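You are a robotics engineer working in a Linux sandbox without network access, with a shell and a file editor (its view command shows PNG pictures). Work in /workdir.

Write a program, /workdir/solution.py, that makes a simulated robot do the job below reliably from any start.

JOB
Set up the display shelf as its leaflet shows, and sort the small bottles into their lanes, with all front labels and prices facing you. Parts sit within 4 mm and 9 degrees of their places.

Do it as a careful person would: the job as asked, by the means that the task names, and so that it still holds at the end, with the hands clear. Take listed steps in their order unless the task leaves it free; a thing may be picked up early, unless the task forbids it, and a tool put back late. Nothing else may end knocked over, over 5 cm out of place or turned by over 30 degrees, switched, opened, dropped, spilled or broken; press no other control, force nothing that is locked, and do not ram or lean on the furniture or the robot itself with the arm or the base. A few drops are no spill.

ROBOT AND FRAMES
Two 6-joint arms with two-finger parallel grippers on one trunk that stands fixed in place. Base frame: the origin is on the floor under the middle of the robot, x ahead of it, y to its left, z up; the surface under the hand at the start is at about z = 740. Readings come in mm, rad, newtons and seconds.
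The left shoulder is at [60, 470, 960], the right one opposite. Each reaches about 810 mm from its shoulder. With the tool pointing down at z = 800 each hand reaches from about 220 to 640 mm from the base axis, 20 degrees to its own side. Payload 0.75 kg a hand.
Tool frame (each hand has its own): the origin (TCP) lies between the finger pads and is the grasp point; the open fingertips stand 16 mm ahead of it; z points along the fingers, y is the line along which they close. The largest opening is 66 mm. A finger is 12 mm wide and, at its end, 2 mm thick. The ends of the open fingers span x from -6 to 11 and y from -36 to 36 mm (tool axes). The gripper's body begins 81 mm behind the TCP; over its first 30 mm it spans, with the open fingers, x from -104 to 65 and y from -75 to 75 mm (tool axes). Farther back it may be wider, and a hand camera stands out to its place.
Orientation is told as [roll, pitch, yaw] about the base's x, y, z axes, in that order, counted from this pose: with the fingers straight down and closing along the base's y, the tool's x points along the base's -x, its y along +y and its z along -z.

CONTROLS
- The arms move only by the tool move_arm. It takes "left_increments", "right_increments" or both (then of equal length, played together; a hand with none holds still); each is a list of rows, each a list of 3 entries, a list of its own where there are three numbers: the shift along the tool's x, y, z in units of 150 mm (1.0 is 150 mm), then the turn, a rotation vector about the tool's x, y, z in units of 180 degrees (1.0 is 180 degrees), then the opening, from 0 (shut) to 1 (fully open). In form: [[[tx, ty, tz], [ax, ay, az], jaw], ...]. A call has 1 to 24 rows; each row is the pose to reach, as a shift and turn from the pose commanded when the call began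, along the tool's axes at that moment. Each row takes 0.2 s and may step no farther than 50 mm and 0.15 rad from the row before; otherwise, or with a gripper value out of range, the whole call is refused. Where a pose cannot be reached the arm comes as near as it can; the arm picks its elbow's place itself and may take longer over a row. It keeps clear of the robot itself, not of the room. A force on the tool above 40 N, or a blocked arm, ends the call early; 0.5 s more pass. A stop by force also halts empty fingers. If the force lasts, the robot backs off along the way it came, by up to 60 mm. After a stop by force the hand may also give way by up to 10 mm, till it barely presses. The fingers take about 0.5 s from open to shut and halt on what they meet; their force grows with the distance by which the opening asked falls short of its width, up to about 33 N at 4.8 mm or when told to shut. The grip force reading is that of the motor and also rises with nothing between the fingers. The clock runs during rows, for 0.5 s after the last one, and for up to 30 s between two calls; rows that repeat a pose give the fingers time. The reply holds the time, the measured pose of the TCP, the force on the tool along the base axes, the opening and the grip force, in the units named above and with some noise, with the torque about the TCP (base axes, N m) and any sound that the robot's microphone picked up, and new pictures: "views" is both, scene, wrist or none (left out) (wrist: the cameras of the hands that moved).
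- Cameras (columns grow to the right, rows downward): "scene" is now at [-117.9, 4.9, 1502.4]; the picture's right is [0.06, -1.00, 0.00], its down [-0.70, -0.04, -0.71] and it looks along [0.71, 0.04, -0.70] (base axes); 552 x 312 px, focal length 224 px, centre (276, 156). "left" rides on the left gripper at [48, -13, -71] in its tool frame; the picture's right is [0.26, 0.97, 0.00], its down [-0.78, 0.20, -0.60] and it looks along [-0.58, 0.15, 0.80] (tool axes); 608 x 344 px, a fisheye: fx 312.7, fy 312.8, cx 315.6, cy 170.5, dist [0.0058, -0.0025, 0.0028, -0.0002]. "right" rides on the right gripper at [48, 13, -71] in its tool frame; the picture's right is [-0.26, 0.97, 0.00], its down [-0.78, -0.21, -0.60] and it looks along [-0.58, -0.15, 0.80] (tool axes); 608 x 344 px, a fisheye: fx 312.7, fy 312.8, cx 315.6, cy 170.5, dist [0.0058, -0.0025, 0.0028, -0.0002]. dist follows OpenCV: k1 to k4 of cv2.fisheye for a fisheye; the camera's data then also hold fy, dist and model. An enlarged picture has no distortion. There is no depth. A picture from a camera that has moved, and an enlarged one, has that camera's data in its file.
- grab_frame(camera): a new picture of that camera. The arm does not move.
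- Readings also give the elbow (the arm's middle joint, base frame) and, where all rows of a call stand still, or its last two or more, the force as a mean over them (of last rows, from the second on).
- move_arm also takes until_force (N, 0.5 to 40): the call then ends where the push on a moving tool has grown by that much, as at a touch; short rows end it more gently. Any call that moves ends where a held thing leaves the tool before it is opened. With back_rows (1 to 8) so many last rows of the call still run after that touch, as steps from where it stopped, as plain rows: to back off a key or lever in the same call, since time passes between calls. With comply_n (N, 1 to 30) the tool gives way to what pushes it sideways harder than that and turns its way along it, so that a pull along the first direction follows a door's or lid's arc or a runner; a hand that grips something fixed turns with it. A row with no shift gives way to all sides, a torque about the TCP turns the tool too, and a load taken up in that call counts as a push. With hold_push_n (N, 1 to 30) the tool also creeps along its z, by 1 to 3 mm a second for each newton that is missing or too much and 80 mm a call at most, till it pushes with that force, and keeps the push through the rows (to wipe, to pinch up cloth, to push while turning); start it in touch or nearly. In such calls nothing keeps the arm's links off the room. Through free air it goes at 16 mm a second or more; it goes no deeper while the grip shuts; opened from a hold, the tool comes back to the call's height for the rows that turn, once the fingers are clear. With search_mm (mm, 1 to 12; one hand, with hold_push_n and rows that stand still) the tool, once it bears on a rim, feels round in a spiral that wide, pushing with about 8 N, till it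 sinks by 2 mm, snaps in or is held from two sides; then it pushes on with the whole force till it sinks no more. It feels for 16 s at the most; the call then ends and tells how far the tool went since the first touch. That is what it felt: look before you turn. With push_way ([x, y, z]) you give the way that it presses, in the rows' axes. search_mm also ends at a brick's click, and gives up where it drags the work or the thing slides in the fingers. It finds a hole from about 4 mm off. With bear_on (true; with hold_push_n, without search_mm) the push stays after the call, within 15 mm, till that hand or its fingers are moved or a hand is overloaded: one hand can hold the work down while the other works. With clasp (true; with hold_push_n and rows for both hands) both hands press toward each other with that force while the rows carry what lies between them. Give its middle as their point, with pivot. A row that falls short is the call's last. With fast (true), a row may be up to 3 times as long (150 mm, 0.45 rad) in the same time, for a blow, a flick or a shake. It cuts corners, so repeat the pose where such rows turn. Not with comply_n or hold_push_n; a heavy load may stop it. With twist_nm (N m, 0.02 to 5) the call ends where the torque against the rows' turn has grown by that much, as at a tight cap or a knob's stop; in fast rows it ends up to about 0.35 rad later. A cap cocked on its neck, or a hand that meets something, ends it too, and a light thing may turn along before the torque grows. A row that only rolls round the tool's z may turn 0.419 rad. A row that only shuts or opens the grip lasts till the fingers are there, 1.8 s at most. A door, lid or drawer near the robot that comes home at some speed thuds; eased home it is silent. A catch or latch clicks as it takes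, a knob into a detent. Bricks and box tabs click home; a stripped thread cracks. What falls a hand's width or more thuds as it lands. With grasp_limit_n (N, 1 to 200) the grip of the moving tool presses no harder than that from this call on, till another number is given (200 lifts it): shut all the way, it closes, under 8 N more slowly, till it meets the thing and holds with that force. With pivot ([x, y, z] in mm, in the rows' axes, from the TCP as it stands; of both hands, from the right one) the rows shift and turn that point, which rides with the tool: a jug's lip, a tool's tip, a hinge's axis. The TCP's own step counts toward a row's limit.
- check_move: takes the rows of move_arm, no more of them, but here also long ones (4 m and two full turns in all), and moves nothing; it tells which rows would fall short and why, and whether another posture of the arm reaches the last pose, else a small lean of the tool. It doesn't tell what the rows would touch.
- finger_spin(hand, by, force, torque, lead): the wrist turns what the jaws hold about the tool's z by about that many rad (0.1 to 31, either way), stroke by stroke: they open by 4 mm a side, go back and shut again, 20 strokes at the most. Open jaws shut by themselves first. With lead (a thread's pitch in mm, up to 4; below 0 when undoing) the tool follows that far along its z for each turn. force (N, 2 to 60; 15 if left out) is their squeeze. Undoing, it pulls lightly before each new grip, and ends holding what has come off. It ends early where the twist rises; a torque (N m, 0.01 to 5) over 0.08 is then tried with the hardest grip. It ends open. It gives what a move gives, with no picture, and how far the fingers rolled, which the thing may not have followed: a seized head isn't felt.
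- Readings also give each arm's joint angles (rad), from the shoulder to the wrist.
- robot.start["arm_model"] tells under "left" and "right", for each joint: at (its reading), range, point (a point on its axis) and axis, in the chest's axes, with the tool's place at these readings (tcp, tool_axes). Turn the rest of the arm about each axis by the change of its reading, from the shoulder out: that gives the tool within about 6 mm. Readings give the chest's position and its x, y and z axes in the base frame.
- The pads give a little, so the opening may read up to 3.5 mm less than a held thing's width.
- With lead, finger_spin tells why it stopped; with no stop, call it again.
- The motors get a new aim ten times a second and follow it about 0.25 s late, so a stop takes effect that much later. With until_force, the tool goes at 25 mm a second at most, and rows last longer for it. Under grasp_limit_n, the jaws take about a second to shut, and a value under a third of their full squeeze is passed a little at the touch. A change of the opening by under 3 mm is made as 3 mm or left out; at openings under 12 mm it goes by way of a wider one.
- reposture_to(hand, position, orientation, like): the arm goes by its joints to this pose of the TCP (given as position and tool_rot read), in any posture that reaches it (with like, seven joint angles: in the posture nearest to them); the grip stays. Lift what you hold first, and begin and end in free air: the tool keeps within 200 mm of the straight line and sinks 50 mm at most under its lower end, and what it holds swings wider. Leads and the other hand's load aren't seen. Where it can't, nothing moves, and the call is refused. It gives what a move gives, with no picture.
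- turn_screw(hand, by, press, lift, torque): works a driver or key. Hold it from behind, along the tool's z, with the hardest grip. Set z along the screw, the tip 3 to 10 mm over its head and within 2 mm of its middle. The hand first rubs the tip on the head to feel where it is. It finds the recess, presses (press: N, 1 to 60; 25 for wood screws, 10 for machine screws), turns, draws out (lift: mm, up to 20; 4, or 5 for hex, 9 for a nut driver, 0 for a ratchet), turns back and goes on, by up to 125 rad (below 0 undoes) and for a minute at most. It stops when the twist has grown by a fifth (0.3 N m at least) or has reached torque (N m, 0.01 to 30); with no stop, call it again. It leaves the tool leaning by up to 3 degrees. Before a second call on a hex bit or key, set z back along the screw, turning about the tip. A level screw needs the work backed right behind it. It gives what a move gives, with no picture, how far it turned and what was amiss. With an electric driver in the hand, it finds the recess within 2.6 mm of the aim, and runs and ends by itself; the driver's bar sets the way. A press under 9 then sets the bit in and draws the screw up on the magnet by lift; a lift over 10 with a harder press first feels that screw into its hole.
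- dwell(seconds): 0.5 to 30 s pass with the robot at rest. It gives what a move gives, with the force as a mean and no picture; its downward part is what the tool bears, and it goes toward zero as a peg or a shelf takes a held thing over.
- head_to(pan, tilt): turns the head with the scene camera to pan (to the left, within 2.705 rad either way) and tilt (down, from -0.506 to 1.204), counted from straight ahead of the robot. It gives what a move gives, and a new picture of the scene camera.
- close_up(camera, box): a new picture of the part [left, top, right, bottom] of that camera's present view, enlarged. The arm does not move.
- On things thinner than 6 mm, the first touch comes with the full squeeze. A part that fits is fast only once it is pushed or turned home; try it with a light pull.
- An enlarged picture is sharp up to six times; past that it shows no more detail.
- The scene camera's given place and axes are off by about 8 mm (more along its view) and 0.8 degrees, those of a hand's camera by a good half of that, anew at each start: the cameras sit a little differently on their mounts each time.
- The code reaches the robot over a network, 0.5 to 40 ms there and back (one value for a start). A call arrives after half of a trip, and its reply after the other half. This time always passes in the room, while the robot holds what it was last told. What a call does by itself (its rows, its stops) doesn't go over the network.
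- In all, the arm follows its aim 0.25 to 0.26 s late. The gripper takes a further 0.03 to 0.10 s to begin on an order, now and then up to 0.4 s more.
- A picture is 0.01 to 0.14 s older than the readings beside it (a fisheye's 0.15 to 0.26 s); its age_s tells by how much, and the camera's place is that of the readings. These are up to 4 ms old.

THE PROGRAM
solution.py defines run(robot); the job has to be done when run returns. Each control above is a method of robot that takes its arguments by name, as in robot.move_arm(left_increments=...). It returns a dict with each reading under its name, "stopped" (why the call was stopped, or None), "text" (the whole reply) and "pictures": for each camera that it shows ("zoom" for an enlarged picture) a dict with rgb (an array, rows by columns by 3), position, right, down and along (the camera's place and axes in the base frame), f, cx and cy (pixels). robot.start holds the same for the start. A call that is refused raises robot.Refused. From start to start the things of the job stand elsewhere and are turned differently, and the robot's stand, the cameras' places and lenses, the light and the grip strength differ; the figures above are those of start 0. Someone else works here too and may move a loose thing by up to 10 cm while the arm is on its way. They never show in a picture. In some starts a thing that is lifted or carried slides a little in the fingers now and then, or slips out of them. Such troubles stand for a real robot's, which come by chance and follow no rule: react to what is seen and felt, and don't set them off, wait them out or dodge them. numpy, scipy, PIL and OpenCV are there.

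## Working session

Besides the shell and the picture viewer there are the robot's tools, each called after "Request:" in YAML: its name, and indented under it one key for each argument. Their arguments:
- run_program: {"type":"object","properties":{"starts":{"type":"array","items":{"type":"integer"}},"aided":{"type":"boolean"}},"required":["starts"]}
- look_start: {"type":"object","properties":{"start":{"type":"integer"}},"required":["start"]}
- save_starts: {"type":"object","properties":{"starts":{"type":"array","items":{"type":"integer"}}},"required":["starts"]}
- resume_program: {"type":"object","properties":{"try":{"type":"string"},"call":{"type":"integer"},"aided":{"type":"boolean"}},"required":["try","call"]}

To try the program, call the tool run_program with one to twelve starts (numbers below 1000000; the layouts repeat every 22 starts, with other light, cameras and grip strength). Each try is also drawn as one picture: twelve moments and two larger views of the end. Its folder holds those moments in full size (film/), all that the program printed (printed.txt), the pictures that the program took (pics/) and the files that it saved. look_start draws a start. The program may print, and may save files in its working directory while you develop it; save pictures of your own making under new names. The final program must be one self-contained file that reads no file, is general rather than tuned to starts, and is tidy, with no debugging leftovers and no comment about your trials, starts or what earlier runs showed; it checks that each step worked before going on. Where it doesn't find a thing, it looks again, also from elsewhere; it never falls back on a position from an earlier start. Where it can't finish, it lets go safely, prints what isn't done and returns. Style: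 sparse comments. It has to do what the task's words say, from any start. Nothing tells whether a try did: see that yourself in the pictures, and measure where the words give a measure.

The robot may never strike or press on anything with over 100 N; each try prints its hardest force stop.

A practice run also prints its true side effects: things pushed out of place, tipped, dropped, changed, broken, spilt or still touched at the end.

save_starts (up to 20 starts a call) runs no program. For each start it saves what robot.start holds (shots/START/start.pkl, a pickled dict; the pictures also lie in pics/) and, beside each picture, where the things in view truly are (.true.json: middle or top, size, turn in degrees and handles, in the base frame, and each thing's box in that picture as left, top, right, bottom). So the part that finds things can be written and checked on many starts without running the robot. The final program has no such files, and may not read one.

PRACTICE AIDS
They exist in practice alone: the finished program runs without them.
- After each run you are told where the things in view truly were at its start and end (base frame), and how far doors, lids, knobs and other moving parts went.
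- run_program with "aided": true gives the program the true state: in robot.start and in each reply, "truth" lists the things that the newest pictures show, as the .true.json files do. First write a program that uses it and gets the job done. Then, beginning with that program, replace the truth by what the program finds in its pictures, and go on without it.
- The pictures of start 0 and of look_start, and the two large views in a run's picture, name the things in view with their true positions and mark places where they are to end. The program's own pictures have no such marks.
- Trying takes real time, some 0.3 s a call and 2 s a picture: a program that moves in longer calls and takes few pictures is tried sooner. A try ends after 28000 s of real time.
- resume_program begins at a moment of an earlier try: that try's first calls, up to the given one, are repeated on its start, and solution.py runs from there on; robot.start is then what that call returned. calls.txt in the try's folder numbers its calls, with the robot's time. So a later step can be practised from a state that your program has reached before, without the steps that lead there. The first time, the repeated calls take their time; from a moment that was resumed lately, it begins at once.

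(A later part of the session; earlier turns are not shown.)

```bash
cd /workdir; cat src/f_site.py
```

```text
# ---------------------------------------------------------------- what stands where

UPRIGHT = spread(1, 1, 0.02, 0.005, 0.005, 1)
SLOT_PLAY, BOTTLE_PLAY = spread(0.7, 0.7, 0.2, 0.1, 3, 0.6), spread(300, 300, 0.3, 0.1, 0.1, 300)
SLOT_APPROACH, TABLE_APPROACH = [(0, 0, 30), (0, 0, 17)], [(0, 0, 30), (0, 0, 6)]
LANE_APPROACH = [(-25, -10, 75), (-5, 0, 66), (-5, 0, 19), (0, 0, 17), (0, 0, 4)]
SHELF_SLOTS = {
    "divider stand": ([pose(DIVIDER_X, y - LANE / 2, DECK) @ about("z", np.pi / 2) for y in LANES[:-1]],
                      [(-5, 0, 46), (-4, 0, 16), (-0.5, 0, 15)]),
    "guard stand": ([pose(0, 0, DECK)], [(-3, 0, 72), (-1, 0, 42), (0, 0, 29)]),
    "ticket stand": ([pose(TICKET_X, y, DECK) for y in LANES], SLOT_APPROACH)}
ROUND_TURNS = np.arange(-180, 180, 1.5) * DEG


class Part(Frame):
    """A loose thing of the job. Its doubt is how unsure the turn of a round one is.

    It is astray from its falling till it is gripped again.
    """

    def __init__(self, belief, kind, local, sigma, parent=None):
        super().__init__(belief, local, sigma, parent, kind.shape, kind.name)
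        self.kind, self.doubt, self.origin, self.astray = kind, np.pi, None, False

    @property
    def held(self):
        return isinstance(self.parent, Hand)

    @property
    def fallen(self):
        return not self.held and lean_of(self.T) > (25 if self.kind.flat else 16) * DEG


def turns_on(z, degrees):
    return [pose(z=z) @ about("z", angle * DEG) for angle in degrees]


def half_turn(shape, axis):
    return pose(z=shape.high[2] / 2) @ about(axis, np.pi) @ pose(z=-shape.high[2] / 2)


def inside_any(things, shape, T):
    middle = apply(T, shape.corners.mean(0))
    spots = [(apply(inv(thing.T), middle), thing.shape) for thing in things]
    return any(((spot > other.low - 8) & (spot < other.high + 8)).all() for spot, other in spots)


class Site:
    """The estimate of the work place, and the looks that keep it up to date."""

    def __init__(self, robot):
        self.robot, self.belief = robot, Belief()
        self.arms = [Arm(robot, side, self.belief) for side in ("left", "right")]
        self.lenses = dict(robot.start["pictures"], **robot.head_to(pan=0.08, tilt=0.82)["pictures"])
        self.camera = Frame(self.belief, camera_pose(self.lenses["scene"]), spread(6, 6, 10, 0.6, 0.6, 0.6),
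                            name="scene")
        self.platform = Frame(self.belief, pose(z=TABLE_Z), UPRIGHT * (9, 1, 1, 1, 1, 0.7), None, PLATFORM, "platform")
        self.fixtures, self.parts = {"platform": self.platform}, []
        self.order, self.bare, self.shelved, self.lost = None, [], set(), {}

    def things(self, *but):
        return [thing for thing in [*self.fixtures.values(), *self.parts] if thing not in but]

    def bodies(self, camera, but=None):
        found = [(thing.shape, thing.T) for thing in self.things(but)]
        for arm in self.arms:
            found += [(arm.hand.shape, arm.hand.T)] + ([] if camera is arm.camera else arm.bodies())
        return found

    def landmarks(self):
        return [fixture for name, fixture in self.fixtures.items() if name == "shelf" or name in STANDS]

    def lacks(self, kind):
        return STOCK.count(kind) - sum(part.kind is kind for part in self.parts)

    def forget(self, part):
        """Gives up a part's estimate, unless it is in a hand. The last place of one that is astray is kept."""
        if not part.held:
            self.parts.remove(part)
            if part.astray:
                self.lost[part.kind] = part.T[:2, 3]

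    def slots(self, kind):
        """The seats that take a kind of plate: those of the shelf, from the left, then those of its stand."""
        name = next(name for name in STANDS if kind in STANDS[name][2])
        places, approach = SHELF_SLOTS[name]
        seats = [Seat(self.fixtures.get("shelf"), place, approach, SLOT_PLAY) for place in places]
        seats += [Seat(self.fixtures.get(name), pose(x, y, STAND_FLOOR), SLOT_APPROACH, SLOT_PLAY)
                  for x, y in STANDS[name][3]]
        return [seat for seat in seats if seat.holder]

    def seat_under(self, part):
        if not part.kind.flat:
            return Seat(part.parent, part.local, TABLE_APPROACH, BOTTLE_PLAY)
        seats = [seat.turned(angle) for seat in self.slots(part.kind) for angle in (0, np.pi)]
        return min(seats, key=lambda seat: np.dot((1, 20), apart(seat.T, part.T)))

    def is_free(self, T, but=None):
        return all(apart(part.T, T)[0] > 15 for part in self.parts if part is not but)

    def close_up(self, camera, box):
        picture = self.robot.close_up(camera=camera.name, box=[int(round(side)) for side in box])["pictures"]["zoom"]
        return Shot(picture, camera)

    def scene_box(self, points):
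        whole = Shot(self.lenses["scene"], self.camera)
        pixels = whole.pixels(apply(inv(self.camera.T), points))
        size = whole.size * np.clip((np.ptp(pixels, axis=0) / whole.size).max(), 1 / 6, 1)
        return np.clip((pixels.min(0) + pixels.max(0) - size) / 2, 0, whole.size - size), size

    def scene_shot(self, *things, border=12):
        points = np.vstack([apply(thing.T, thing.shape.skin[::3]) for thing in things])
        corner, size = self.scene_box(np.vstack([points + border, points - border]))
        self.camera.loosen(spread(0.08, 0.08, 0.15, 0.006, 0.006, 0.006))
        return self.close_up(self.camera, np.r_[corner, corner + size])

    def closer(self, view, thing, border=25):
        return self.scene_shot(thing, border=border) if view.camera is self.camera else view

    def hand_shot(self, arm):
        """A wide view past the fingers; the pause lets the camera's delay pass."""
        time.sleep(0.25)
        lens = self.lenses[arm.side]
        box = np.array([-0.74, -0.32, 0.74, -0.14]) * lens["f"] + 2 * [lens["cx"], lens["cy"]]
        return self.close_up(arm.camera, box)

    def hand_look(self, arm):
        """A hand's picture, after it has corrected that hand's pose by the landmarks in it."""
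        shot = self.hand_shot(arm)
        if self.landmarks():
            self.fit(shot, self.landmarks(), 0.55)
        return shot

    def overview(self):
        """One picture of the whole table, joined from four enlarged ones."""
        corner, size = self.scene_box(np.array(list(itertools.product((300, 760), (-480, 660), (720, 930)))))
        tiles = [self.close_up(self.camera, np.r_[corner + size * 0.49 * at, corner + size * (0.51 + 0.49 * at)])
                 for at in np.array([(0, 0), (1, 0), (0, 1), (1, 1)])]
        first = tiles[0]
        joined = np.full((*(first.size[::-1] * 1.94).astype(int), 3), np.nan, np.float32)
        for tile in tiles:
            scale = first.f / tile.f
            placed = cv2.warpAffine(tile.rgb, np.c_[np.eye(2) * scale, first.centre - tile.centre * scale],
                                    joined.shape[1::-1], borderValue=3 * [np.nan])
            both = np.isfinite(joined + placed)
            joined = np.where(np.isnan(joined), placed * (joined[both].sum() + 1) / (placed[both].sum() + 1), joined)
        cx, cy = first.centre + 0.5
        return Shot(dict(rgb=np.nan_to_num(joined), f=first.f, cx=cx, cy=cy), self.camera)

    def fit(self, shot, things, least=0.45):
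        return fit(shot, things, lambda: self.bodies(shot.camera), least)

    def surface(self, shot, part):
        return shot.surface([(part.shape, part.T)] + self.bodies(shot.camera, part))

    def spot(self, shots, part, wider, centre=np.eye(4), least=0.45):
        """Fits a part to pictures, if need be ever farther from its estimate. None means that it is hidden."""
        before, best, kept, fallen = self.belief.save(), 0.0, None, part.fallen
        for reach, needed in ((0, least), (1, 0.55), (3, 0.6)):
            part.loosen(wider * reach, centre)
            shares = [share for share in [self.fit(shot, [part], 0.52) for shot in shots] if share is not None]
            if not reach:
                views = len(shares)
            if not views:
                return None
            share = sum(shares) / max(views, len(shares))
            if self.is_free(part.T, part) and (fallen or not part.fallen) and share > max(needed, best + 0.03 * reach):
                best, kept = share, self.belief.save()
            self.belief.restore(before)
            if best > 0.92 - 0.2 * reach:
                break
        if kept:
            self.belief.restore(kept)
            for shot in shots if part.kind.round else []:
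                self.read_label(shot, part)
        return bool(kept)

    def best_move(self, shots, part, moves):
        """Moves a part's estimate by that one of some moves after which it fits best, less the move's toll."""
        before = self.belief.save()
        outcomes = [(0.4 * len(shots), before)]
        for move, toll in moves:
            part.local = part.local @ move
            outcomes.append((sum(self.fit(shot, [part], 0.5) or 0 for shot in shots) - toll, self.belief.save()))
            self.belief.restore(before)
        self.belief.restore(max(outcomes, key=lambda outcome: outcome[0])[1])

    def read_label(self, shot, part):
        """Turns a round bottle's estimate as its label shows, weighed against what was known."""
        points, tone = self.surface(shot, part)
        square = (unit(points * (1, 1, 0)) * unit(apply(inv(part.T), shot.camera.T[:3, 3]) - points)).sum(1) > 0.2
        odds = label_odds(part.shape, points[square], tone[square], ROUND_TURNS)
        odds *= np.exp(-0.5 * (ROUND_TURNS / part.doubt) ** 2) + 1e-4
        turn = ROUND_TURNS[odds.argmax()]
        part.move(about("z", turn))
        part.doubt = max(np.sqrt(np.average(2 - 2 * np.cos(ROUND_TURNS - turn), weights=odds)), 4 * DEG)

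    def read_price(self, shot, ticket, axis):
        """Turns a ticket's estimate round an axis unless its printed side is where the picture has it."""
        points, tone = self.surface(shot, ticket)
        price = tone[(np.abs(points[:, 1:] - (0, 23.5)) < (24, 7.5)).all(1)].mean(1)
        if len(price) > 30 and (price.std() > 0.15) != (apply(inv(ticket.T), shot.camera.T[:3, 3])[0] < 0):
            ticket.move(half_turn(ticket.shape, axis))

    def search(self, view, upset=False):
        """Looks in a view for all that is not found yet; tells whether everything now is."""
        if "shelf" not in self.fixtures:
            self.find_fixture(view, "shelf", SHELF, range(-42, 43, 3))
        if "leaflet" not in self.fixtures:
            self.find_leaflet(view)
        places = self.fallen_places(view) if upset else []
        self.find_fallen(view, places, 0.75)
        self.find_bottles(view)
        self.find_fallen(view, places, 0.68)
        for name, (_, _, kinds, _) in STANDS.items():
            if any(map(self.lacks, kinds)):
                self.find_stand(view, name)
                self.find_plates(view, kinds, self.fixtures.get(name))
                if self.shelved.intersection(kinds):
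                    self.find_plates(view, kinds, self.fixtures["shelf"])
        if view.camera is self.camera:
            self.fit(view, [self.platform], 0.3)
            self.find_bare_table(view)
        elif upset:
            self.find_strays(view)
        self.lost = {kind: place for kind, place in self.lost.items() if self.lacks(kind)}
        return {"shelf", "leaflet"} <= set(self.fixtures) and not any(map(self.lacks, STOCK))

    def find_fixture(self, view, name, shape, degrees):
        """Adds a fixture at the best fitting of the places that look like it; gives the picture that confirms it."""
        places = [T for _, T in detect(view, shape, turns_on(TABLE_Z, degrees), 25)
                  if not inside_any(self.fixtures.values(), shape, T)]
        before, best = self.belief.save(), (0.3, None)
        fixture = self.fixtures[name] = Frame(self.belief, np.eye(4), UPRIGHT, None, shape, name)
        start = self.belief.save()
        for T in places[:6]:
            fixture.reset(T, UPRIGHT * (12, 12, 1, 1, 1, 6))
            share = self.fit(view, [fixture], 0.3) or 0
            if share > best[0] + 0.05:
                best = share, self.belief.save()
            self.belief.restore(start)
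        if best[1]:
            self.belief.restore(best[1])
            fixture.loosen(UPRIGHT)
            shot = self.closer(view, fixture)
            if (self.fit(shot, [fixture]) or 0) > 0.6:
                return shot
        del self.fixtures[name]
        return self.belief.restore(before)

    def find_leaflet(self, view):
        """Finds the leaflet, and reads the order of the lanes from its plan."""
        shot = self.find_fixture(view, "leaflet", LEAFLET, range(-30, 31, 3))
        if shot:
            page = inv(shot.camera.T) @ self.fixtures["leaflet"].T @ LEAFLET_PAGE
            cell = np.array([(0, y, z + row) for y in range(-8, 9) for z in range(-5, 6) for row in PLAN_ROWS])
            lanes = [shot.colours(shot.pixels(apply(page, cell + (0, y, 0)))).mean(0) for y in PLAN_LANES]
            tops = [np.average([colour for _, colour in kind.shape.lofts[:2]], 0, (3, 1)) for kind in BOTTLES]
            misses = log_colour(np.array(lanes))[:, None] - log_colour(np.array(tops))
            self.order = linear_sum_assignment(misses.var(2) + 0.1 * misses.mean(2) ** 2)[1]

    def find_stand(self, view, name):
        """Searches for a stand, unless it still is where it was."""
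        (_, _, kinds, slots), stand = STANDS[name], self.fixtures.get(name)
        if stand:
            if (self.fit(self.closer(view, stand), [stand]) or 1) > 0.4:
                return
            self.parts = [part for part in self.parts if part.parent is not stand]
            del self.fixtures[name]
        bare = stand_shape(*STANDS[name])
        plates = [loft for x, y in slots for loft in moved(kinds[0].shape.lofts, x, y, STAND_FLOOR)]
        full = self.lacks(kinds[0]) == len(slots)
        filled = Shape(*bare.lofts, *((rings, colour if full else None) for rings, colour in plates), slack=bare.slack)
        if self.find_fixture(view, name, filled, np.arange(-90, 90, 500 / bare.high[1])):
            self.fixtures[name].shape = bare

    def find_plates(self, view, kinds, holder):
        """Tries the missing ones of these kinds in a holder's free slots, matched to them by colour."""
        missing = [kind for kind in dict.fromkeys(kinds) if kind not in self.lost for _ in range(self.lacks(kind))]
        seats = [seat for seat in self.slots(kinds[0]) if seat.holder is holder and self.is_free(seat.T)]
        shot = missing and seats and self.closer(view, holder, 55)
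        while missing and seats:
            bodies = [(kinds[0].shape, seat.T) for seat in seats]
            faces = [shot.surface([body] + bodies + self.bodies(shot.camera)) for body in bodies]
            pairs = linear_sum_assignment([[colour_misfit(kind.shape, *face) for kind in missing] for face in faces])
            parts = [Part(self.belief, missing[k], seats[at].local, SLOT_PLAY, holder) for at, k in zip(*pairs)]
            seats = [seat for at, seat in enumerate(seats) if at not in pairs[0]]
            self.parts += parts
            for part in parts:
                if not self.spot([shot], part, SLOT_PLAY):
                    self.parts.remove(part)
                    continue
                missing.remove(part.kind)
                if part.kind in TICKETS:
                    self.read_price(shot, part, "z")

    def find_strays(self, view):
        """Looks for missing plates, however they lie, in a hand's picture from above and in one of the head."""
        x, y, _ = view.camera.T[:3, 3]
        spots = np.mgrid[x - 130:x + 220:4, y - 260:y + 260:4, TABLE_Z + 2:TABLE_Z + 62:4].reshape(3, -1).T
        corner, size = self.scene_box(spots)
        for kind in (kind for kind in STOCK if kind.flat and self.lacks(kind)):
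            shots = [view, self.close_up(self.camera, np.r_[corner, corner + size])]
            odds = [evidence(shot, self.bodies(shot.camera), kind.shape.lofts[0][1]) for shot in shots]
            turns = [np.eye(4), half_turn(kind.shape, "y")][:1 + (kind is DIVIDER)]
            poses = [T @ turn for T in stray_poses(shots, odds, kind.shape, spots) for turn in turns]
            part = self.try_part(view, kind, poses, spread(4, 4, 4, 4, 9, 4), 0.7, shots[1])
            if part and np.mean([np.percentile(seen(apply(part.T, kind.shape.skin)), 65) for seen in odds]) < 0.1:
                self.parts.remove(part)
            elif part:
                part.astray = True
                if kind in TICKETS:
                    facing = max(shots, key=lambda shot: abs(unit(apply(inv(part.T), shot.camera.T[:3, 3]))[0]))
                    self.read_price(facing, part, "y")

    def find_bottles(self, view):
        known, rests = len(self.parts), turns_on(TABLE_Z + TRAY_FLOOR, range(0, 360, 30))
        places = [(kind, *at) for kind in filter(self.lacks, BOTTLES) for at in detect(view, kind.shape, rests, 5)]
        for least in (0.66, 0.56):
            for kind, _, T in sorted(places, key=lambda place: -place[1]):
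                if self.lacks(kind) and not inside_any(self.parts, kind.shape, T):
                    poses = [T @ turn for turn in turns_on(0, (0,) if kind.round else range(0, 360, 60))]
                    self.try_part(view, kind, poses, spread(7, 7, 0.5, 0.02, 0.02, 1 if kind.round else 18), least)
        found = self.parts[known:]
        for part in found:
            group = [other for other in found if apart(other.T, part.T)[0] < 220]
            if len(group) > 4 and not inside_any(self.fixtures.values(), TRAY, part.T):
                feet = np.array([other.T[:2, 3] for other in group])
                across = np.linalg.svd(feet - feet.mean(0))[2][1]
                T = pose(*feet.mean(0), TABLE_Z) @ about("z", np.arctan2(across[1], across[0]))
                tray = Frame(self.belief, T, UPRIGHT * (5, 5, 1, 1, 1, 3), None, TRAY, f"tray {len(self.fixtures)}")
                self.fixtures[tray.name] = tray
                self.fit(self.closer(view, tray), [tray], 0.3)
        for part in found:
            self.parts.remove(part)
            turns = turns_on(self.floor_at(part.T) - part.T[2, 3], (0,) if part.kind.round else (0, 180))
            self.try_part(view, part.kind, [part.T @ turn for turn in turns], spread(4, 4, 0.5, 0.02, 0.02, 6), 0.5)

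    def fallen_places(self, view):
        """The places that look most like a missing bottle that lies or leans."""
        places = []
        for kind in filter(self.lacks, BOTTLES):
            shape = kind.shape
            leans = [about("y", lean * DEG) @ pose(z=-shape.high[2] / 2) for lean in np.linspace(-90, 90, 9) if lean]
            rests = [turn @ T for T in leans
                     for turn in turns_on(TABLE_Z - apply(T, shape.skin)[:, 2].min(), range(0, 360, 12))]
            found = detect(view, shape, rests, 200)
            places += [(kind, T) for _, T in found if not inside_any(self.parts, shape, T)][:10]
        return places

    def find_fallen(self, view, places, least):
        for kind, T in places:
            if self.lacks(kind) and not inside_any(self.parts, kind.shape, T):
                poses = [T @ turn for turn in turns_on(0, (0,) if kind.round else range(0, 360, 90))]
                part = self.try_part(view, kind, poses, spread(9, 9, 9, 9, 9, 1 if kind.round else 20), least)
                if part and (lean_of(part.T) < 4 * DEG or self.mostly_hidden(view, part)):
                    self.parts.remove(part)
                elif part:
                    part.astray = True
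                    self.ground(part, view.camera.T[:3, 3])

    def mostly_hidden(self, view, part):
        return len(self.surface(view, part)[0]) < 0.25 * len(view.surface([(part.shape, part.T)])[0])

    def ground(self, part, eye):
        """Levels an estimate that is nearly level, and shifts it along the line of sight onto what is under it."""
        T, lean = part.T, lean_of(part.T)
        if 86 * DEG < lean < 95 * DEG:
            T = between(upright(T), T, [90 * DEG / lean])[0]
        poses = np.array([pose(*unit(eye - T[:3, 3]) * step) @ T for step in range(-10, 26)])
        clear = Relief(self.fixtures.values()).clears(poses, part.shape.skin, 0)
        part.reset(poses[clear.argmax()] if clear.any() else T, spread(0.5, 0.5, 0.5, 0.5, 0.5, 2))

    def floor_at(self, T):
        for fixture in self.fixtures.values():
            spot, shape = (inv(fixture.T) @ T)[:2, 3], fixture.shape
            if shape in (TRAY, SHELF) and ((spot > shape.low[:2]) & (spot < shape.high[:2])).all():
                return TABLE_Z + (TRAY_FLOOR if shape is TRAY else DECK)
        return TABLE_Z

    def try_part(self, view, kind, poses, sigma, least, *other_views):
        """Adds a part at the best of some rough poses, if enough of its edges show there."""
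        before = self.belief.save()
        part = Part(self.belief, kind, poses[0], sigma)
        self.parts.append(part)
        shot, outcomes = self.closer(view, part), []
        start = self.belief.save()
        for T in poses:
            part.reset(T, 0 * sigma)
            part.loosen(sigma, pose(z=kind.shape.high[2] / 2))
            share = np.mean([self.fit(picture, [part]) or 0 for picture in (shot, *other_views)])
            if share > least and not inside_any(self.parts[:-1], kind.shape, part.T):
                misfit = colour_misfit(kind.shape, *self.surface(shot, part))
                outcomes.append((share - 0.5 * misfit, self.belief.save()))
            self.belief.restore(start)
        if not outcomes:
            self.parts.remove(part)
            return self.belief.restore(before)
        self.belief.restore(max(outcomes, key=lambda outcome: outcome[0])[1])
        if kind.round:
            self.read_label(shot, part)
        return part

    def find_bare_table(self, view):
        """Places before the shelf that show the table's wood all round."""
        places = np.array(list(itertools.product(range(230, 351, 20), range(-300, 301, 20), [TABLE_Z])))
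        patch = np.array(list(itertools.product(range(-40, 41, 10), range(-40, 41, 10), [0])))
        pixels = view.pixels(apply(inv(view.camera.T), places[:, None] + patch))
        wood = likeness(view.colours(pixels, balanced(view.rgb)), WOOD) > 0.15
        self.bare = places[wood.mean(1) > 0.9]
```

```bash
cd /workdir; cat src/c_wide.py; cat src/e_plan.py
```

```text
# ---------------------------------------------------------------- finding things anywhere on the table

def likeness(rgb, colour, leeway=1.0):
    wanted = log_colour(np.asarray(colour, np.float32))
    miss = log_colour(rgb) - wanted
    tint = miss.std(-1) / (0.045 + 0.3 * wanted.std(-1))
    return np.exp(-0.5 * (tint ** 2 + (miss.mean(-1) / 0.4) ** 2) / leeway ** 2)


def balanced(rgb):
    """The picture as it would be with the table in its usual colour."""
    sample, gain = rgb[::4, ::4].reshape(-1, 3), np.ones(3)
    for leeway in (0.6, 0.5, 0.4, 0.4, 0.4):
        gain = WOOD / np.average(sample + 1, axis=0, weights=likeness(sample * gain, WOOD, leeway) + 1e-9)
    return (rgb * gain.clip(0.55, 1.8)).astype(np.float32)


def detect(shot, shape, rests, most):
    """Places on the table where the picture has the edges of a shape in one of its resting poses, best first."""
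    eye, stress = shot.camera.T, np.float32(np.eye(3) - 0.2)
    ray = eye[:3, :3] @ np.r_[(shot.size / 2 - shot.centre) / shot.f, 1]
    middle = (eye[:3, 3] + ray * (TABLE_Z - eye[2, 3]) / min(ray[2], -0.3)).clip((350, -250, 0), (520, 370, 0))
    grid = np.mgrid[160:860:5, -650:800:5, 0:1].reshape(3, -1).T
    grid = grid[shot.inside(shot.pixels(apply(inv(eye), grid + (0, 0, TABLE_Z))))]
    width = 3 * shot.f / norm(eye[:3, 3] - middle - (0, 0, TABLE_Z))
    tone, found = cv2.GaussianBlur(log_colour(shot.rgb) @ stress, (0, 0), width / 2), []
    for rest in rests:
        body = [(shape, pose(*middle) @ rest)]
        outline = Outline(shot, body, body, gap=2.0, most=200)
        if len(outline.points) < 14 or not len(grid):
            continue
        change, places = np.float32(outline.expected(width, slice(None))[0] @ stress), grid
        change /= norm(change, axis=1, keepdims=True) + 0.1
        for count, kept in ((14, 6000), (45, 500), (200, 100)):
            pixels = shot.pixels(outline.points[:count, None] + (places - middle) @ eye[:3, :3]).astype(np.float32)
            side = np.float32(outline.normals[:count, None] * width)
            step = shot.colours(pixels + side, tone) - shot.colours(pixels - side, tone)
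            strength = np.sqrt(step ** 2 @ np.ones(3, np.float32) + 0.02)
            scores = ((step @ change[:count, :, None])[..., 0] / strength).mean(0)
            order = np.argsort(-scores)[:kept]
            places = places[order]
        found += [(score, pose(*place) @ rest) for score, place in zip(scores[order], places)]
    chosen = []
    for score, T in sorted(found, key=lambda entry: -entry[0]):
        if len(chosen) < most and all(norm(T[:2, 3] - other[:2, 3]) > 25 for _, other in chosen):
            chosen.append((score, T))
    return chosen


def evidence(shot, bodies, colour):
    """Gives a function for points of the room: how much more they look like a colour than like the known bodies."""
    pixels = 2 * np.indices(shot.size // 2).transpose(1, 2, 0)
    depth, known, _ = shot.cast(pixels.reshape(-1, 2), bodies)
    seen = shot.colours(pixels, balanced(shot.smooth)).reshape(-1, 3)
    alike = np.max([likeness(seen, light * np.array(colour)) for light in (0.55, 1)], 0)
    chart = np.c_[alike - np.nan_to_num(likeness(seen, known), nan=0.8), depth].reshape(pixels.shape)

    def odds(points):
        points = apply(inv(shot.camera.T), points)
        pixels = shot.pixels(points)
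        cells = (pixels / 2 + 0.5).astype(int).clip(0, shot.size // 2 - 1)
        found = chart[cells[..., 0], cells[..., 1]]
        return found[..., 0] * (points[..., 2] < found[..., 1] + 6) * shot.inside(pixels)
    return odds


def stray_poses(shots, odds, shape, spots):
    """Poses near some spots in which a plate fills out the evidence of all pictures, best first.

    Of the four that look alike, the one with its top up and its left end on the left is given.
    """
    rng, half = np.random.default_rng(3), (shape.high - shape.low) / 2
    grid = np.mgrid[0:1, -1:1:9j, -1:1:5j].reshape(3, -1).T
    rim = grid[np.abs(grid).max(1) == 1]
    face = np.vstack([grid * (half - 2), rim * (half + 3)])
    chances = np.prod([view(spots).clip(0.01) ** 2 for view in odds], 0)
    middles = rng.choice(spots, 20000, p=chances / chances.sum())
    turns = Rotation.from_quat(rng.normal(size=(len(middles), 4))).as_matrix()
    for reach in 8 * 0.85 ** np.arange(16):
        turns[..., 1:] *= np.sign(turns[:, None, (1, 2), (1, 2)])
        turns[..., 0] = np.cross(turns[..., 1], turns[..., 2])
        points = face @ turns.transpose(0, 2, 1) + middles[:, None]
        scores = -0.05 * (TABLE_Z - points[:, :len(grid), 2].min(1)).clip(0)
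        for shot, view in zip(shots, odds):
            facing = np.abs((turns[..., 0] * unit(middles - shot.camera.T[:3, 3])).sum(1))
            within, around = np.split(view(points), [len(grid)], axis=1)
            scores += np.sqrt(facing + 0.1) * (within.mean(1) - 0.6 * around.clip(-0.1).mean(1))
        ranked = np.c_[middles, turns.reshape(-1, 9), scores][np.argsort(-scores)[:600]]
        best = distinct(ranked, np.diag(np.r_[1, 1, 1, np.tile(half, 3), 0] ** 2), 2 * reach + 8, 20)
        parents = np.vstack([best, best[(len(best) * rng.random(2000) ** 2).astype(int)]])
        steps = reach * rng.normal(size=(len(parents), 6)) * (np.arange(len(parents)) >= len(best))[:, None]
        middles = parents[:, :3] + steps[:, :3]
        turns = parents[:, 3:12].reshape(-1, 3, 3) @ Rotation.from_rotvec(steps[:, 3:] / half[[1, 2, 1]]).as_matrix()
    return [pose(*row[:3], turn=turn_of(row[3:12].reshape(3, 3))) @ pose(z=-half[2]) for row in best[:4]]


# ---------------------------------------------------------------- planning

@dataclass(eq=False)
class Seat:
    """Where a part can stand: in a holder, or on the table. Its approach is a list of offsets, far to near."""
    holder: Frame
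    local: np.ndarray
    approach: list
    play: np.ndarray

    @property
    def T(self):
        return self.at((0, 0, 0))

    def at(self, offset):
        return (np.eye(4) if self.holder is None else self.holder.T) @ pose(*offset) @ self.local

    def turned(self, angle):
        return Seat(self.holder, self.local @ about("z", angle), self.approach, self.play)


def foot_of(part):
    half = part.shape.high[1] if part.kind.flat else 0
    return np.array([(0, half, 0), (0, -half, 0)])


def foot_error(part, seat):
    """How far the ends of a part's foot are from their places, in the seat's axes."""
    return apply(inv(seat.T) @ part.T, foot_of(part)) - foot_of(part)


def hangs_over(part, seat):
    return np.abs(foot_error(part, seat)[:, :2]).max() < 8 and apart(part.T, seat.T)[1] < 12 * DEG


class Relief:
    """The height of what stands on the table, for telling where a hand can be."""
    CELL, CORNER, SIZE = 2, np.array([100, -760]), np.array([420, 820])

    def __init__(self, things, bodies=()):
        bodies = [(thing.shape, thing.T) for thing in things] + list(bodies)
        points = np.vstack([apply(T, shape.skin) for shape, T in bodies] + [[0, 0, 0]])
        heights = np.full(self.SIZE, TABLE_Z, np.float32)
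        np.maximum.at(heights, self.cells(points.T), np.float32(points[:, 2]))
        self.grown = {0: cv2.morphologyEx(heights, cv2.MORPH_CLOSE, np.ones((5, 5)))}

    def cells(self, points):
        return tuple(((points[k] - self.CORNER[k]) / self.CELL).astype(int).clip(0, self.SIZE[k] - 1) for k in (0, 1))

    def under(self, cloud, margin):
        """For each point of a cloud, given as x, y and z, whether all things stay that far from it."""
        if margin not in self.grown:
            disc = cv2.getStructuringElement(cv2.MORPH_ELLIPSE, 2 * [margin // self.CELL * 2 + 1])
            self.grown[margin] = cv2.dilate(self.grown[0], disc) + margin
        return cloud[2] > self.grown[margin][self.cells(cloud)]

    def clears(self, poses, points, margin):
        """For each pose, whether the points that it carries keep the margin."""
        cloud = np.float32(poses[:, :3, :3]) @ np.float32(points.T) + np.float32(poses[:, :3, 3:])
        return self.under(cloud.transpose(1, 0, 2), margin).all(1)

    def admits(self, arm, poses, points, margin):
        """The same for a hand with its forearm, where the arm can take the pose at all."""
        q, room = arm.solve(poses)
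        free = (room > 0) & self.clears(poses, points, margin)
        free[free] = self.clears(poses[free], PALM.skin, margin)
        if free.any():
            fore = poses @ pose(z=-TOOL)
            fore[:, :3, :3] = swung(arm.chain.sense * q[:, 0], q[:, 1] + q[:, 2])
            free[free] = self.clears(fore[free] @ pose(z=-FOREARM), LINK.skin, margin)
        return free


def raised(T, heights):
    return np.array([pose(z=height) @ T for height in heights])


def roadmap(arm, start, goal, level):
    """Poses to pass by: round the start, and scattered along the way, toward the robot and above."""
    rng, ends = np.random.default_rng(2), arm.solve(np.array([start, goal]))[0]
    vias = [pose(*shift) @ start for shift in itertools.product((0, -30, -170), range(-110, 111, 22), (20, 50))]
    for share in rng.uniform(-0.1, 1.1, 120).clip(0, 1):
        via = arm.chain.forward(ends[0] + share * (ends[1] - ends[0]))[2]
        if level:
            via = about("z", yaw_of(via @ inv(goal))) @ goal
        via[:3, 3] = start[:3, 3] + share * (goal - start)[:3, 3] + rng.uniform((-240, -90, 10), (30, 90, 220))
        vias.append(via)
    return vias


def find_path(arm, start, goal, points, relief, margin, level=False):
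    """Straight moves from above the start to above the goal, by a best-first search that checks its edges late."""
    heights, back = np.arange(0, 226, 15), 0.35 * unit((arm.shoulder - start)[:2, 3])
    slanted = [pose(*back * height, height) @ start for height in heights[2:7]]
    nodes = np.vstack([raised(start, heights), raised(goal, heights), roadmap(arm, start, goal, level), slanted])
    rise, drop = np.full((2, len(nodes)), np.inf)
    rise[:len(heights)] = drop[len(heights):2 * len(heights)] = heights + 60 * (heights > 0)
    if arm.held:
        rise[-len(slanted):] = heights[2:7] + 800
    usable = relief.admits(arm, nodes, points, margin)
    nodes, rise, drop = nodes[usable], rise[usable], drop[usable]
    if np.isinf(rise.min(initial=np.inf) + drop.min(initial=np.inf)):
        return None
    q, (distance, angle) = arm.solve(nodes)[0], apart(nodes[:, None], nodes)
    length = distance + 130 * angle
    costs = np.where((np.abs(q[:, None] - q).max(2) < 3.6) & (angle < 3), length + 120, np.inf)
    ahead = np.minimum((length + 120 + drop).min(1), drop)
    edges, reached = np.where(np.eye(len(nodes)), rise + ahead, np.inf), {}
    for _ in range(1500):
        last, node = np.unravel_index(edges.argmin(), edges.shape)
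        spent, edges[last, node] = edges[last, node] - ahead[node], np.inf
        if np.isinf(spent):
            break
        poses = between(nodes[last], nodes[node], np.linspace(0, 1, int(length[last, node] / 12) + 3))
        if (relief.admits(arm, poses[2::5], points, margin).all() and relief.admits(arm, poses, points, margin).all()
                and np.abs(np.diff(arm.solve(poses)[0], axis=0)).max() < 0.3):
            reached[node] = reached.get(last, []) + [nodes[node]]
            if np.isfinite(drop[node]):
                return reached[node]
            halfway, room = arm.solve(between(nodes[node], nodes, np.full(len(nodes), 0.5)))
            smooth = (room > 0) & (np.abs(halfway - (q + q[node]) / 2).max(1) < 1.2)
            edges[node] = np.where(smooth, spent + costs[node] + ahead, np.inf)
            edges[:, list(reached)] = np.inf
    return None


def by_edges(kind, grasp):
    """Whether the fingers close on a plate's top and bottom edges rather than on its faces."""
    return kind.flat and abs(grasp[2, 1]) > 0.7


def width_in(kind, grasp):
    return kind.shape.high[2] if by_edges(kind, grasp) else kind.thickness


def approach_opening(kind, grasp=np.eye(4)):
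    if by_edges(kind, grasp):
        return min(kind.shape.high[2] + 12, FULL_OPENING)
    return kind.thickness + (11 + 2 * round(abs(grasp[0, 3])) if kind.flat else 24)


def reach_costs(arm, leeway, T, grasps, heights):
    """What each grasp costs at a pose, by the room that it leaves the joints there and on the way up."""
    room = np.array([arm.solve(lifted @ grasps)[1] for lifted in raised(T, heights)])
    least = room[:2].min(0) + leeway
    return np.where(least > 0.02, 0.1 / np.maximum(least, 0.02), np.inf) + 0.3 * (room < 0).sum(0)


def repeat_costs(arm, hands):
    """A grasp costs more each time that it has been tried."""
    gaps = [apart(hands, earlier) for earlier in arm.picks]
    return sum(0.6 * ((distance < 30) & (angle < 25 * DEG)) for distance, angle in gaps)


def grasp_cost(arm, kind, T, grasp, relief, eye, held=False):
    """The extra cost of a tight spot and of hiding the part from an eye; infinite if the hand would touch."""
    opening = approach_opening(kind, grasp)
    closing = finger_shape(opening if kind.flat else kind.thickness + 8)
    own = kind.shape.distance(apply(grasp, np.vstack([PALM.skin, closing.skin]))).min()
    poses, fingers = raised(T @ grasp, (0, 20)), finger_shape(opening).skin
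    for margin, cost in ((14, 0), (8, 0.4), (4, 1), (2, 2.5), (0, 5))[:5 if held else 4 * (own > 1.2)]:
        if relief.admits(arm, poses, fingers, margin).all():
            corners = apply(T, kind.shape.corners)
            sights = corners + unit(eye - corners) * np.arange(20, 330, 15)[:, None, None]
            hidden = PALM.distance(apply(inv(poses[0]), sights).reshape(-1, 3)).reshape(-1, 8).min(0) < 0
            return cost + 1.6 * hidden.mean()
    shut = finger_shape(kind.thickness).skin
    return 12 if held and relief.admits(arm, pose(z=4) @ poses, shut, 0).all() else np.inf


def laden(kind, hold):
    """Points of the fingers and of the part in them."""
    return np.vstack([finger_shape(width_in(kind, hold)).skin, apply(inv(hold), kind.shape.skin)])


def carry_path(arm, kind, start, hold, seat, relief, margin):
    return find_path(arm, start, seat.at(seat.approach[0]) @ hold, laden(kind, hold), relief, margin, level=True)


@dataclass
class Hop:
    """One hand's move with a part: a carry to a seat, a lift off the table, or a bottle's raising into a hold.

    The end is the part's pose after a drag, or the one in which the other hand holds it out.
    """
    part: Frame
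    arm: Arm
    grasp: np.ndarray
    cost: float
    seat: Seat = None
    hold: np.ndarray = None
    end: np.ndarray = None


def swing(T, grasp, hold):
    """The stages of a fallen bottle on its way up round its foot: its poses, and the hand's on it."""
    shares = np.linspace(0, 1, 5)
    return between(T, pose(z=10) @ upright(T), shares), between(grasp, hold, shares)


def plan_raising(arms, part, relief, eye):
    """The cheapest grasp of a fallen bottle's cap that closes about level, so that it can turn between the pads."""
    kind, hops = part.kind, []
    for arm, spin, tilt, depth in itertools.product(arms, range(0, 360, 15), range(-135, 136, 15), (1, -3)):
        grasp, *holds = cap_grasps(kind.cap, itertools.product([spin], (tilt, -35, -20, 0, 20, 35, 50))) @ pose(z=depth)
        _, slant, down, _ = (part.T @ grasp)[2]
        if abs(slant) > 0.6 or down > -0.55:
            continue
        cost = grasp_cost(arm, kind, part.T, grasp, relief, eye) + repeat_costs(arm, part.T @ grasp)
        for hold in holds if np.isfinite(cost) else []:
            hands = np.matmul(*swing(part.T, grasp, hold))
            q, room = arm.solve(np.vstack([raised(hands[0], [60]), hands, raised(hands[-1], [30])]))
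            if (room.min() > 0.02 and np.abs(np.diff(q, axis=0)).max() < 0.8
                    and relief.admits(arm, hands[1:], finger_shape(kind.thickness).skin, 4).all()):
                strain = 0.1 / room.min() + 6 * slant ** 2 + 2 * apart(grasp, hold)[1] - depth / 3
                hops.append(Hop(part, arm, grasp, cost + strain, hold=hold))
    return cheapest(hops)


def plan_dragging(arms, part, relief):
    """The shortest pull by its body that brings a fallen bottle's cap into the open."""
    skin, fingers, hops = part.shape.skin, finger_shape(FULL_OPENING).skin, []
    exposed = skin[relief.under(apply(pose(z=6) @ part.T, skin).T, 2)]
    moves = np.array([pose(x, y) @ about("z", angle * DEG) for angle in range(-60, 61, 20)
                      for x, y in itertools.product(range(-100, 101, 20), repeat=2) if x or y])
    lengths = np.dot((0.01, 1), apart(moves, np.eye(4)))
    for arm, height, turn in itertools.product(arms, (20, 45, 70), (0, np.pi)):
        heading = about("z", np.arctan2(part.T[1, 2], part.T[0, 2]) + turn)
        hand = pose(*apply(part.T, (0, 0, height)) + (0, 0, 7)) @ heading @ DOWN
        grasp = inv(part.T) @ hand
        ends = hand @ moves @ inv(grasp)
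        roomy = relief.clears(pose(z=60) @ ends, part.kind.cap[None], 70) & relief.clears(pose(z=14) @ ends, skin, 8)
        for k in sorted(np.flatnonzero(roomy), key=lengths.item)[:40]:
            way = np.vstack([between(hand, hand @ moves[k], np.linspace(0, 1, 7)), raised(hand, [50])])
            if (relief.admits(arm, way, fingers, 6).all() and np.ptp(arm.solve(way)[0], axis=0).max() < 1.6
                    and relief.clears(pose(z=6) @ way @ inv(grasp), exposed, 0).all()):
                cost = 6 + lengths[k] + repeat_costs(arm, hand) + abs(height - 45) / 50
                hops.append(Hop(part, arm, grasp, cost, end=ends[k]))
                break
    return cheapest(hops)


def upper_face(part):
    """A frame amid a lying plate's upper face, in the plate's axes: y is its length and z points out of it."""
    return pose(z=part.shape.high[2] / 2) @ about("y", np.copysign(np.pi / 2, part.T[2, 0])) @ pose(z=2)


def edge_grasp(part, share=0.0, tilt=0, spin=90):
    """A grasp with the fingertips beside a lying plate's top and bottom edges, at a share of its half length."""
    spot = upper_face(part) @ pose(0, share * part.shape.high[1], abs(tilt) / 12 - 3.5)
    return spot @ about("x", tilt * DEG) @ about("z", spin * DEG) @ DOWN @ pose(*-TIPS)


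def plan_lifting(arms, part, seats, relief, eye):
    """The cheapest grasp of a lying plate's edges from which the other hand can take it over."""
    options = np.array(list(itertools.product((-0.6, -0.3, 0, 0.3, 0.6), range(-24, 25, 12), (-90, 90))))
    grasps, hops = np.array([edge_grasp(part, *option) for option in options]), []
    hands, widths = part.T @ grasps, (width_in(part.kind, grasps[0]), approach_opening(part.kind, grasps[0]))
    fingers = np.vstack([finger_shape(width).skin for width in widths])
    for arm in arms:
        free = np.array([relief.admits(arm, pose(z=margin + 3) @ hands, fingers, margin) for margin in (2, 4, 8, 14)])
        costs = np.where(free[0], 4 - free.sum(0) + np.abs(options) @ (1, 0.05, 0), np.inf)
        costs += reach_costs(arm, 0, part.T, grasps, (0, 30)) + repeat_costs(arm, hands)
        for k in np.argsort(costs)[:min(8, np.isfinite(costs).sum())]:
            onward = plan_handover(arms, arm, part, grasps[k], seats, relief, eye)
            hops.append(onward and Hop(part, arm, grasps[k], costs[k] + onward.cost))
    return cheapest(hops)


def plan_sliding(arms, part, floor, relief):
    """The shortest pull under the fingertips that brings a lying plate to where its edges can be gripped."""
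    skin, face, hops = part.shape.skin, part.T @ upper_face(part), []
    level = pose(z=floor + 4 - face[2, 3]) @ upright(face) @ inv(upper_face(part))
    shifts = sorted(itertools.product(range(-120, 121, 8), repeat=2), key=norm)
    moves = np.array([pose(*shift) for shift in shifts if norm(shift) > 12])
    exposed = skin[relief.under(apply(pose(z=3) @ part.T, skin).T, 0)]
    for arm, spin in itertools.product(arms, (-90, 90)):
        grasp = edge_grasp(part, spin=spin)
        hand = upright(face) @ about("z", spin * DEG) @ DOWN @ pose(*-TIPS)
        roomy = relief.admits(arm, pose(z=10) @ moves @ level @ grasp, finger_shape(FULL_OPENING).skin, 8)
        for move in moves[roomy & relief.clears(pose(z=5) @ moves @ level, skin, 4)][:150]:
            way = between(np.eye(4), move, np.linspace(0, 1, 16))
            if (relief.admits(arm, pose(z=4) @ way @ hand, finger_shape(0).skin, 4).all()
                    and relief.clears(pose(z=3) @ way @ part.T, exposed, 0).all()):
                cost = 6 + norm(move[:3, 3]) / 100 + repeat_costs(arm, hand)
                hops.append(Hop(part, arm, inv(part.T) @ hand, cost, end=move @ level))
                break
    return cheapest(hops)


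def offers(arm):
    """Poses of a hand above the table's front, pointing down and toward the other arm."""
    side = np.sign(arm.shoulder[1, 3])
    choices = itertools.product((0, 100), (-60, -30, 0, 30), (15, 35, 55), range(0, 360, 30))
    return np.array([pose(340, side * y, 930) @ about("z", -side * heading * DEG) @ about("x", -side * tilt * DEG)
                     @ about("z", spin * DEG) @ DOWN for y, heading, tilt, spin in choices])


def plan_handover(arms, giver, part, grip, seats, relief, eye):
    """Where a plate that is gripped by its edges is held out, and how the other hand takes it for one of the seats."""
    kind, (taker,), hops = part.kind, (arm for arm in arms if arm is not giver), []
    hands = offers(giver)
    hands = hands[relief.admits(giver, hands, laden(kind, grip), 18)]
    ends, ease = hands @ inv(grip), giver.solve(hands)[1]
    square = (kind.grasps == kind.holds).all((1, 2))
    holds = kind.holds[square]
    costs = np.array([reach_costs(taker, 0, seat.T, holds, (0, seat.approach[0][2])) + kind.costs[square] + toll
                      for seat, toll in seats])
    for k in np.argsort(costs.min(0))[:60 * bool(len(ends))]:
        taking = apply(inv(grip) @ holds[k], np.vstack([finger_shape(20).skin, PALM.skin]))
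        gap = min(shape.distance(taking).min() for shape in (finger_shape(FULL_OPENING), PALM))
        room = np.min([ease] + [taker.solve(ends @ holds[k] @ pose(z=-back))[1] for back in (0, 70)], 0)
        room[(ends @ holds[k])[:, 2, 2] > -0.3] = 0
        if gap > 8 and room.max() > 0.05:
            cost = costs[:, k].min() + grasp_cost(taker, kind, seats[costs[:, k].argmin()][0].T, holds[k], relief, eye)
            hops.append(Hop(part, taker, holds[k], cost + 0.1 / room.max() + 20 / gap, end=ends[room.argmax()]))
    return cheapest(hops)


def cheapest(hops):
    return min((hop for hop in hops if hop and hop.cost < np.inf), key=lambda hop: hop.cost, default=None)


def plan_hop(arms, part, goals, relays, relief, eye):
    """The first hop of the cheapest way to one of the goals, with up to two changes of grip on relay seats.

    A table holds the cost of each grasp of each arm at each place; an entry is checked once a best way uses it.
    """
    kind, seats, held = part.kind, [None] + goals + relays, [arm.held is part for arm in arms]
    present = [inv(part.local) if any(held) else kind.holds[0]]
    grasps, holds = np.vstack([kind.grasps, present]), np.vstack([kind.holds, present])
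    places = [(part.T, grasps, (0, 30) if kind.flat else (0, 48))]
    places += [(seat.T, holds, (0, seat.approach[0][2])) for seat in seats[1:]]
    leeway = np.r_[0 * kind.costs, 0.02]
    costs = np.r_[kind.costs / 2, 0] + [[reach_costs(arm, leeway, *place) for arm in arms] for place in places]
    for side, arm in enumerate(arms):
        costs[0, side] += repeat_costs(arm, part.T @ grasps)
    if any(held):
        costs[0] = np.inf
    costs[0, :, -1] = np.where(held, 0, np.inf)
    costs, anew = costs.reshape(len(places), -1), np.tile(np.r_[0 * kind.costs, np.inf], len(arms))
    detours = np.array([apart(T, part.T)[0] + apart(T, goals[0].T)[0] for T, _, _ in places]) / 500
    checked, tried = np.isinf(costs) | (costs == 0), 0
    while tried < 25:
        holding, stages = [costs[0]], []
        for _ in range(3):
            stages.append((holding[-1] + costs).min(1) + detours + 4)
            holding.append((stages[-1][:, None] + costs)[1 + len(goals):].min(0, initial=np.inf) + anew)
        totals = np.array(stages)[:, 1:1 + len(goals)]
        if np.isinf(totals.min()):
            break
        last, place = np.add(np.unravel_index(totals.argmin(), totals.shape), (0, 1))
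        used = []
        for stage in range(last, -1, -1):
            choice = (holding[stage] + costs[place]).argmin()
            used.append((place, choice))
            place = stage and (stages[stage - 1] + costs[:, choice])[1 + len(goals):].argmin() + 1 + len(goals)
            used.append((place, choice))
        place, choice = next((pair for pair in used[::-1] if not checked[pair]), used[-2])
        side, k = divmod(choice, len(grasps))
        T, poses, _ = places[place]
        if not checked[place, choice]:
            same = choice - k + np.flatnonzero((poses == poses[k]).all((1, 2)))
            costs[place, same] += grasp_cost(arms[side], kind, T, poses[k], relief, eye, anew[choice] > 0)
            checked[place, same] = True
        elif (hangs_over(part, seats[place]) or
              carry_path(arms[side], kind, part.T @ grasps[k], holds[k], seats[place], relief, 8 if any(held) else 12)):
            return Hop(part, arms[side], grasps[k], totals.min(), seats[place])
        elif any(held):
            costs[place, choice], tried = np.inf, tried + 1
        else:
            costs[0, np.tile(apart(grasps, grasps[k])[1] < 20 * DEG, len(arms))] += 0.4
            costs[0, choice], tried = np.inf, tried + 1
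    return None
```

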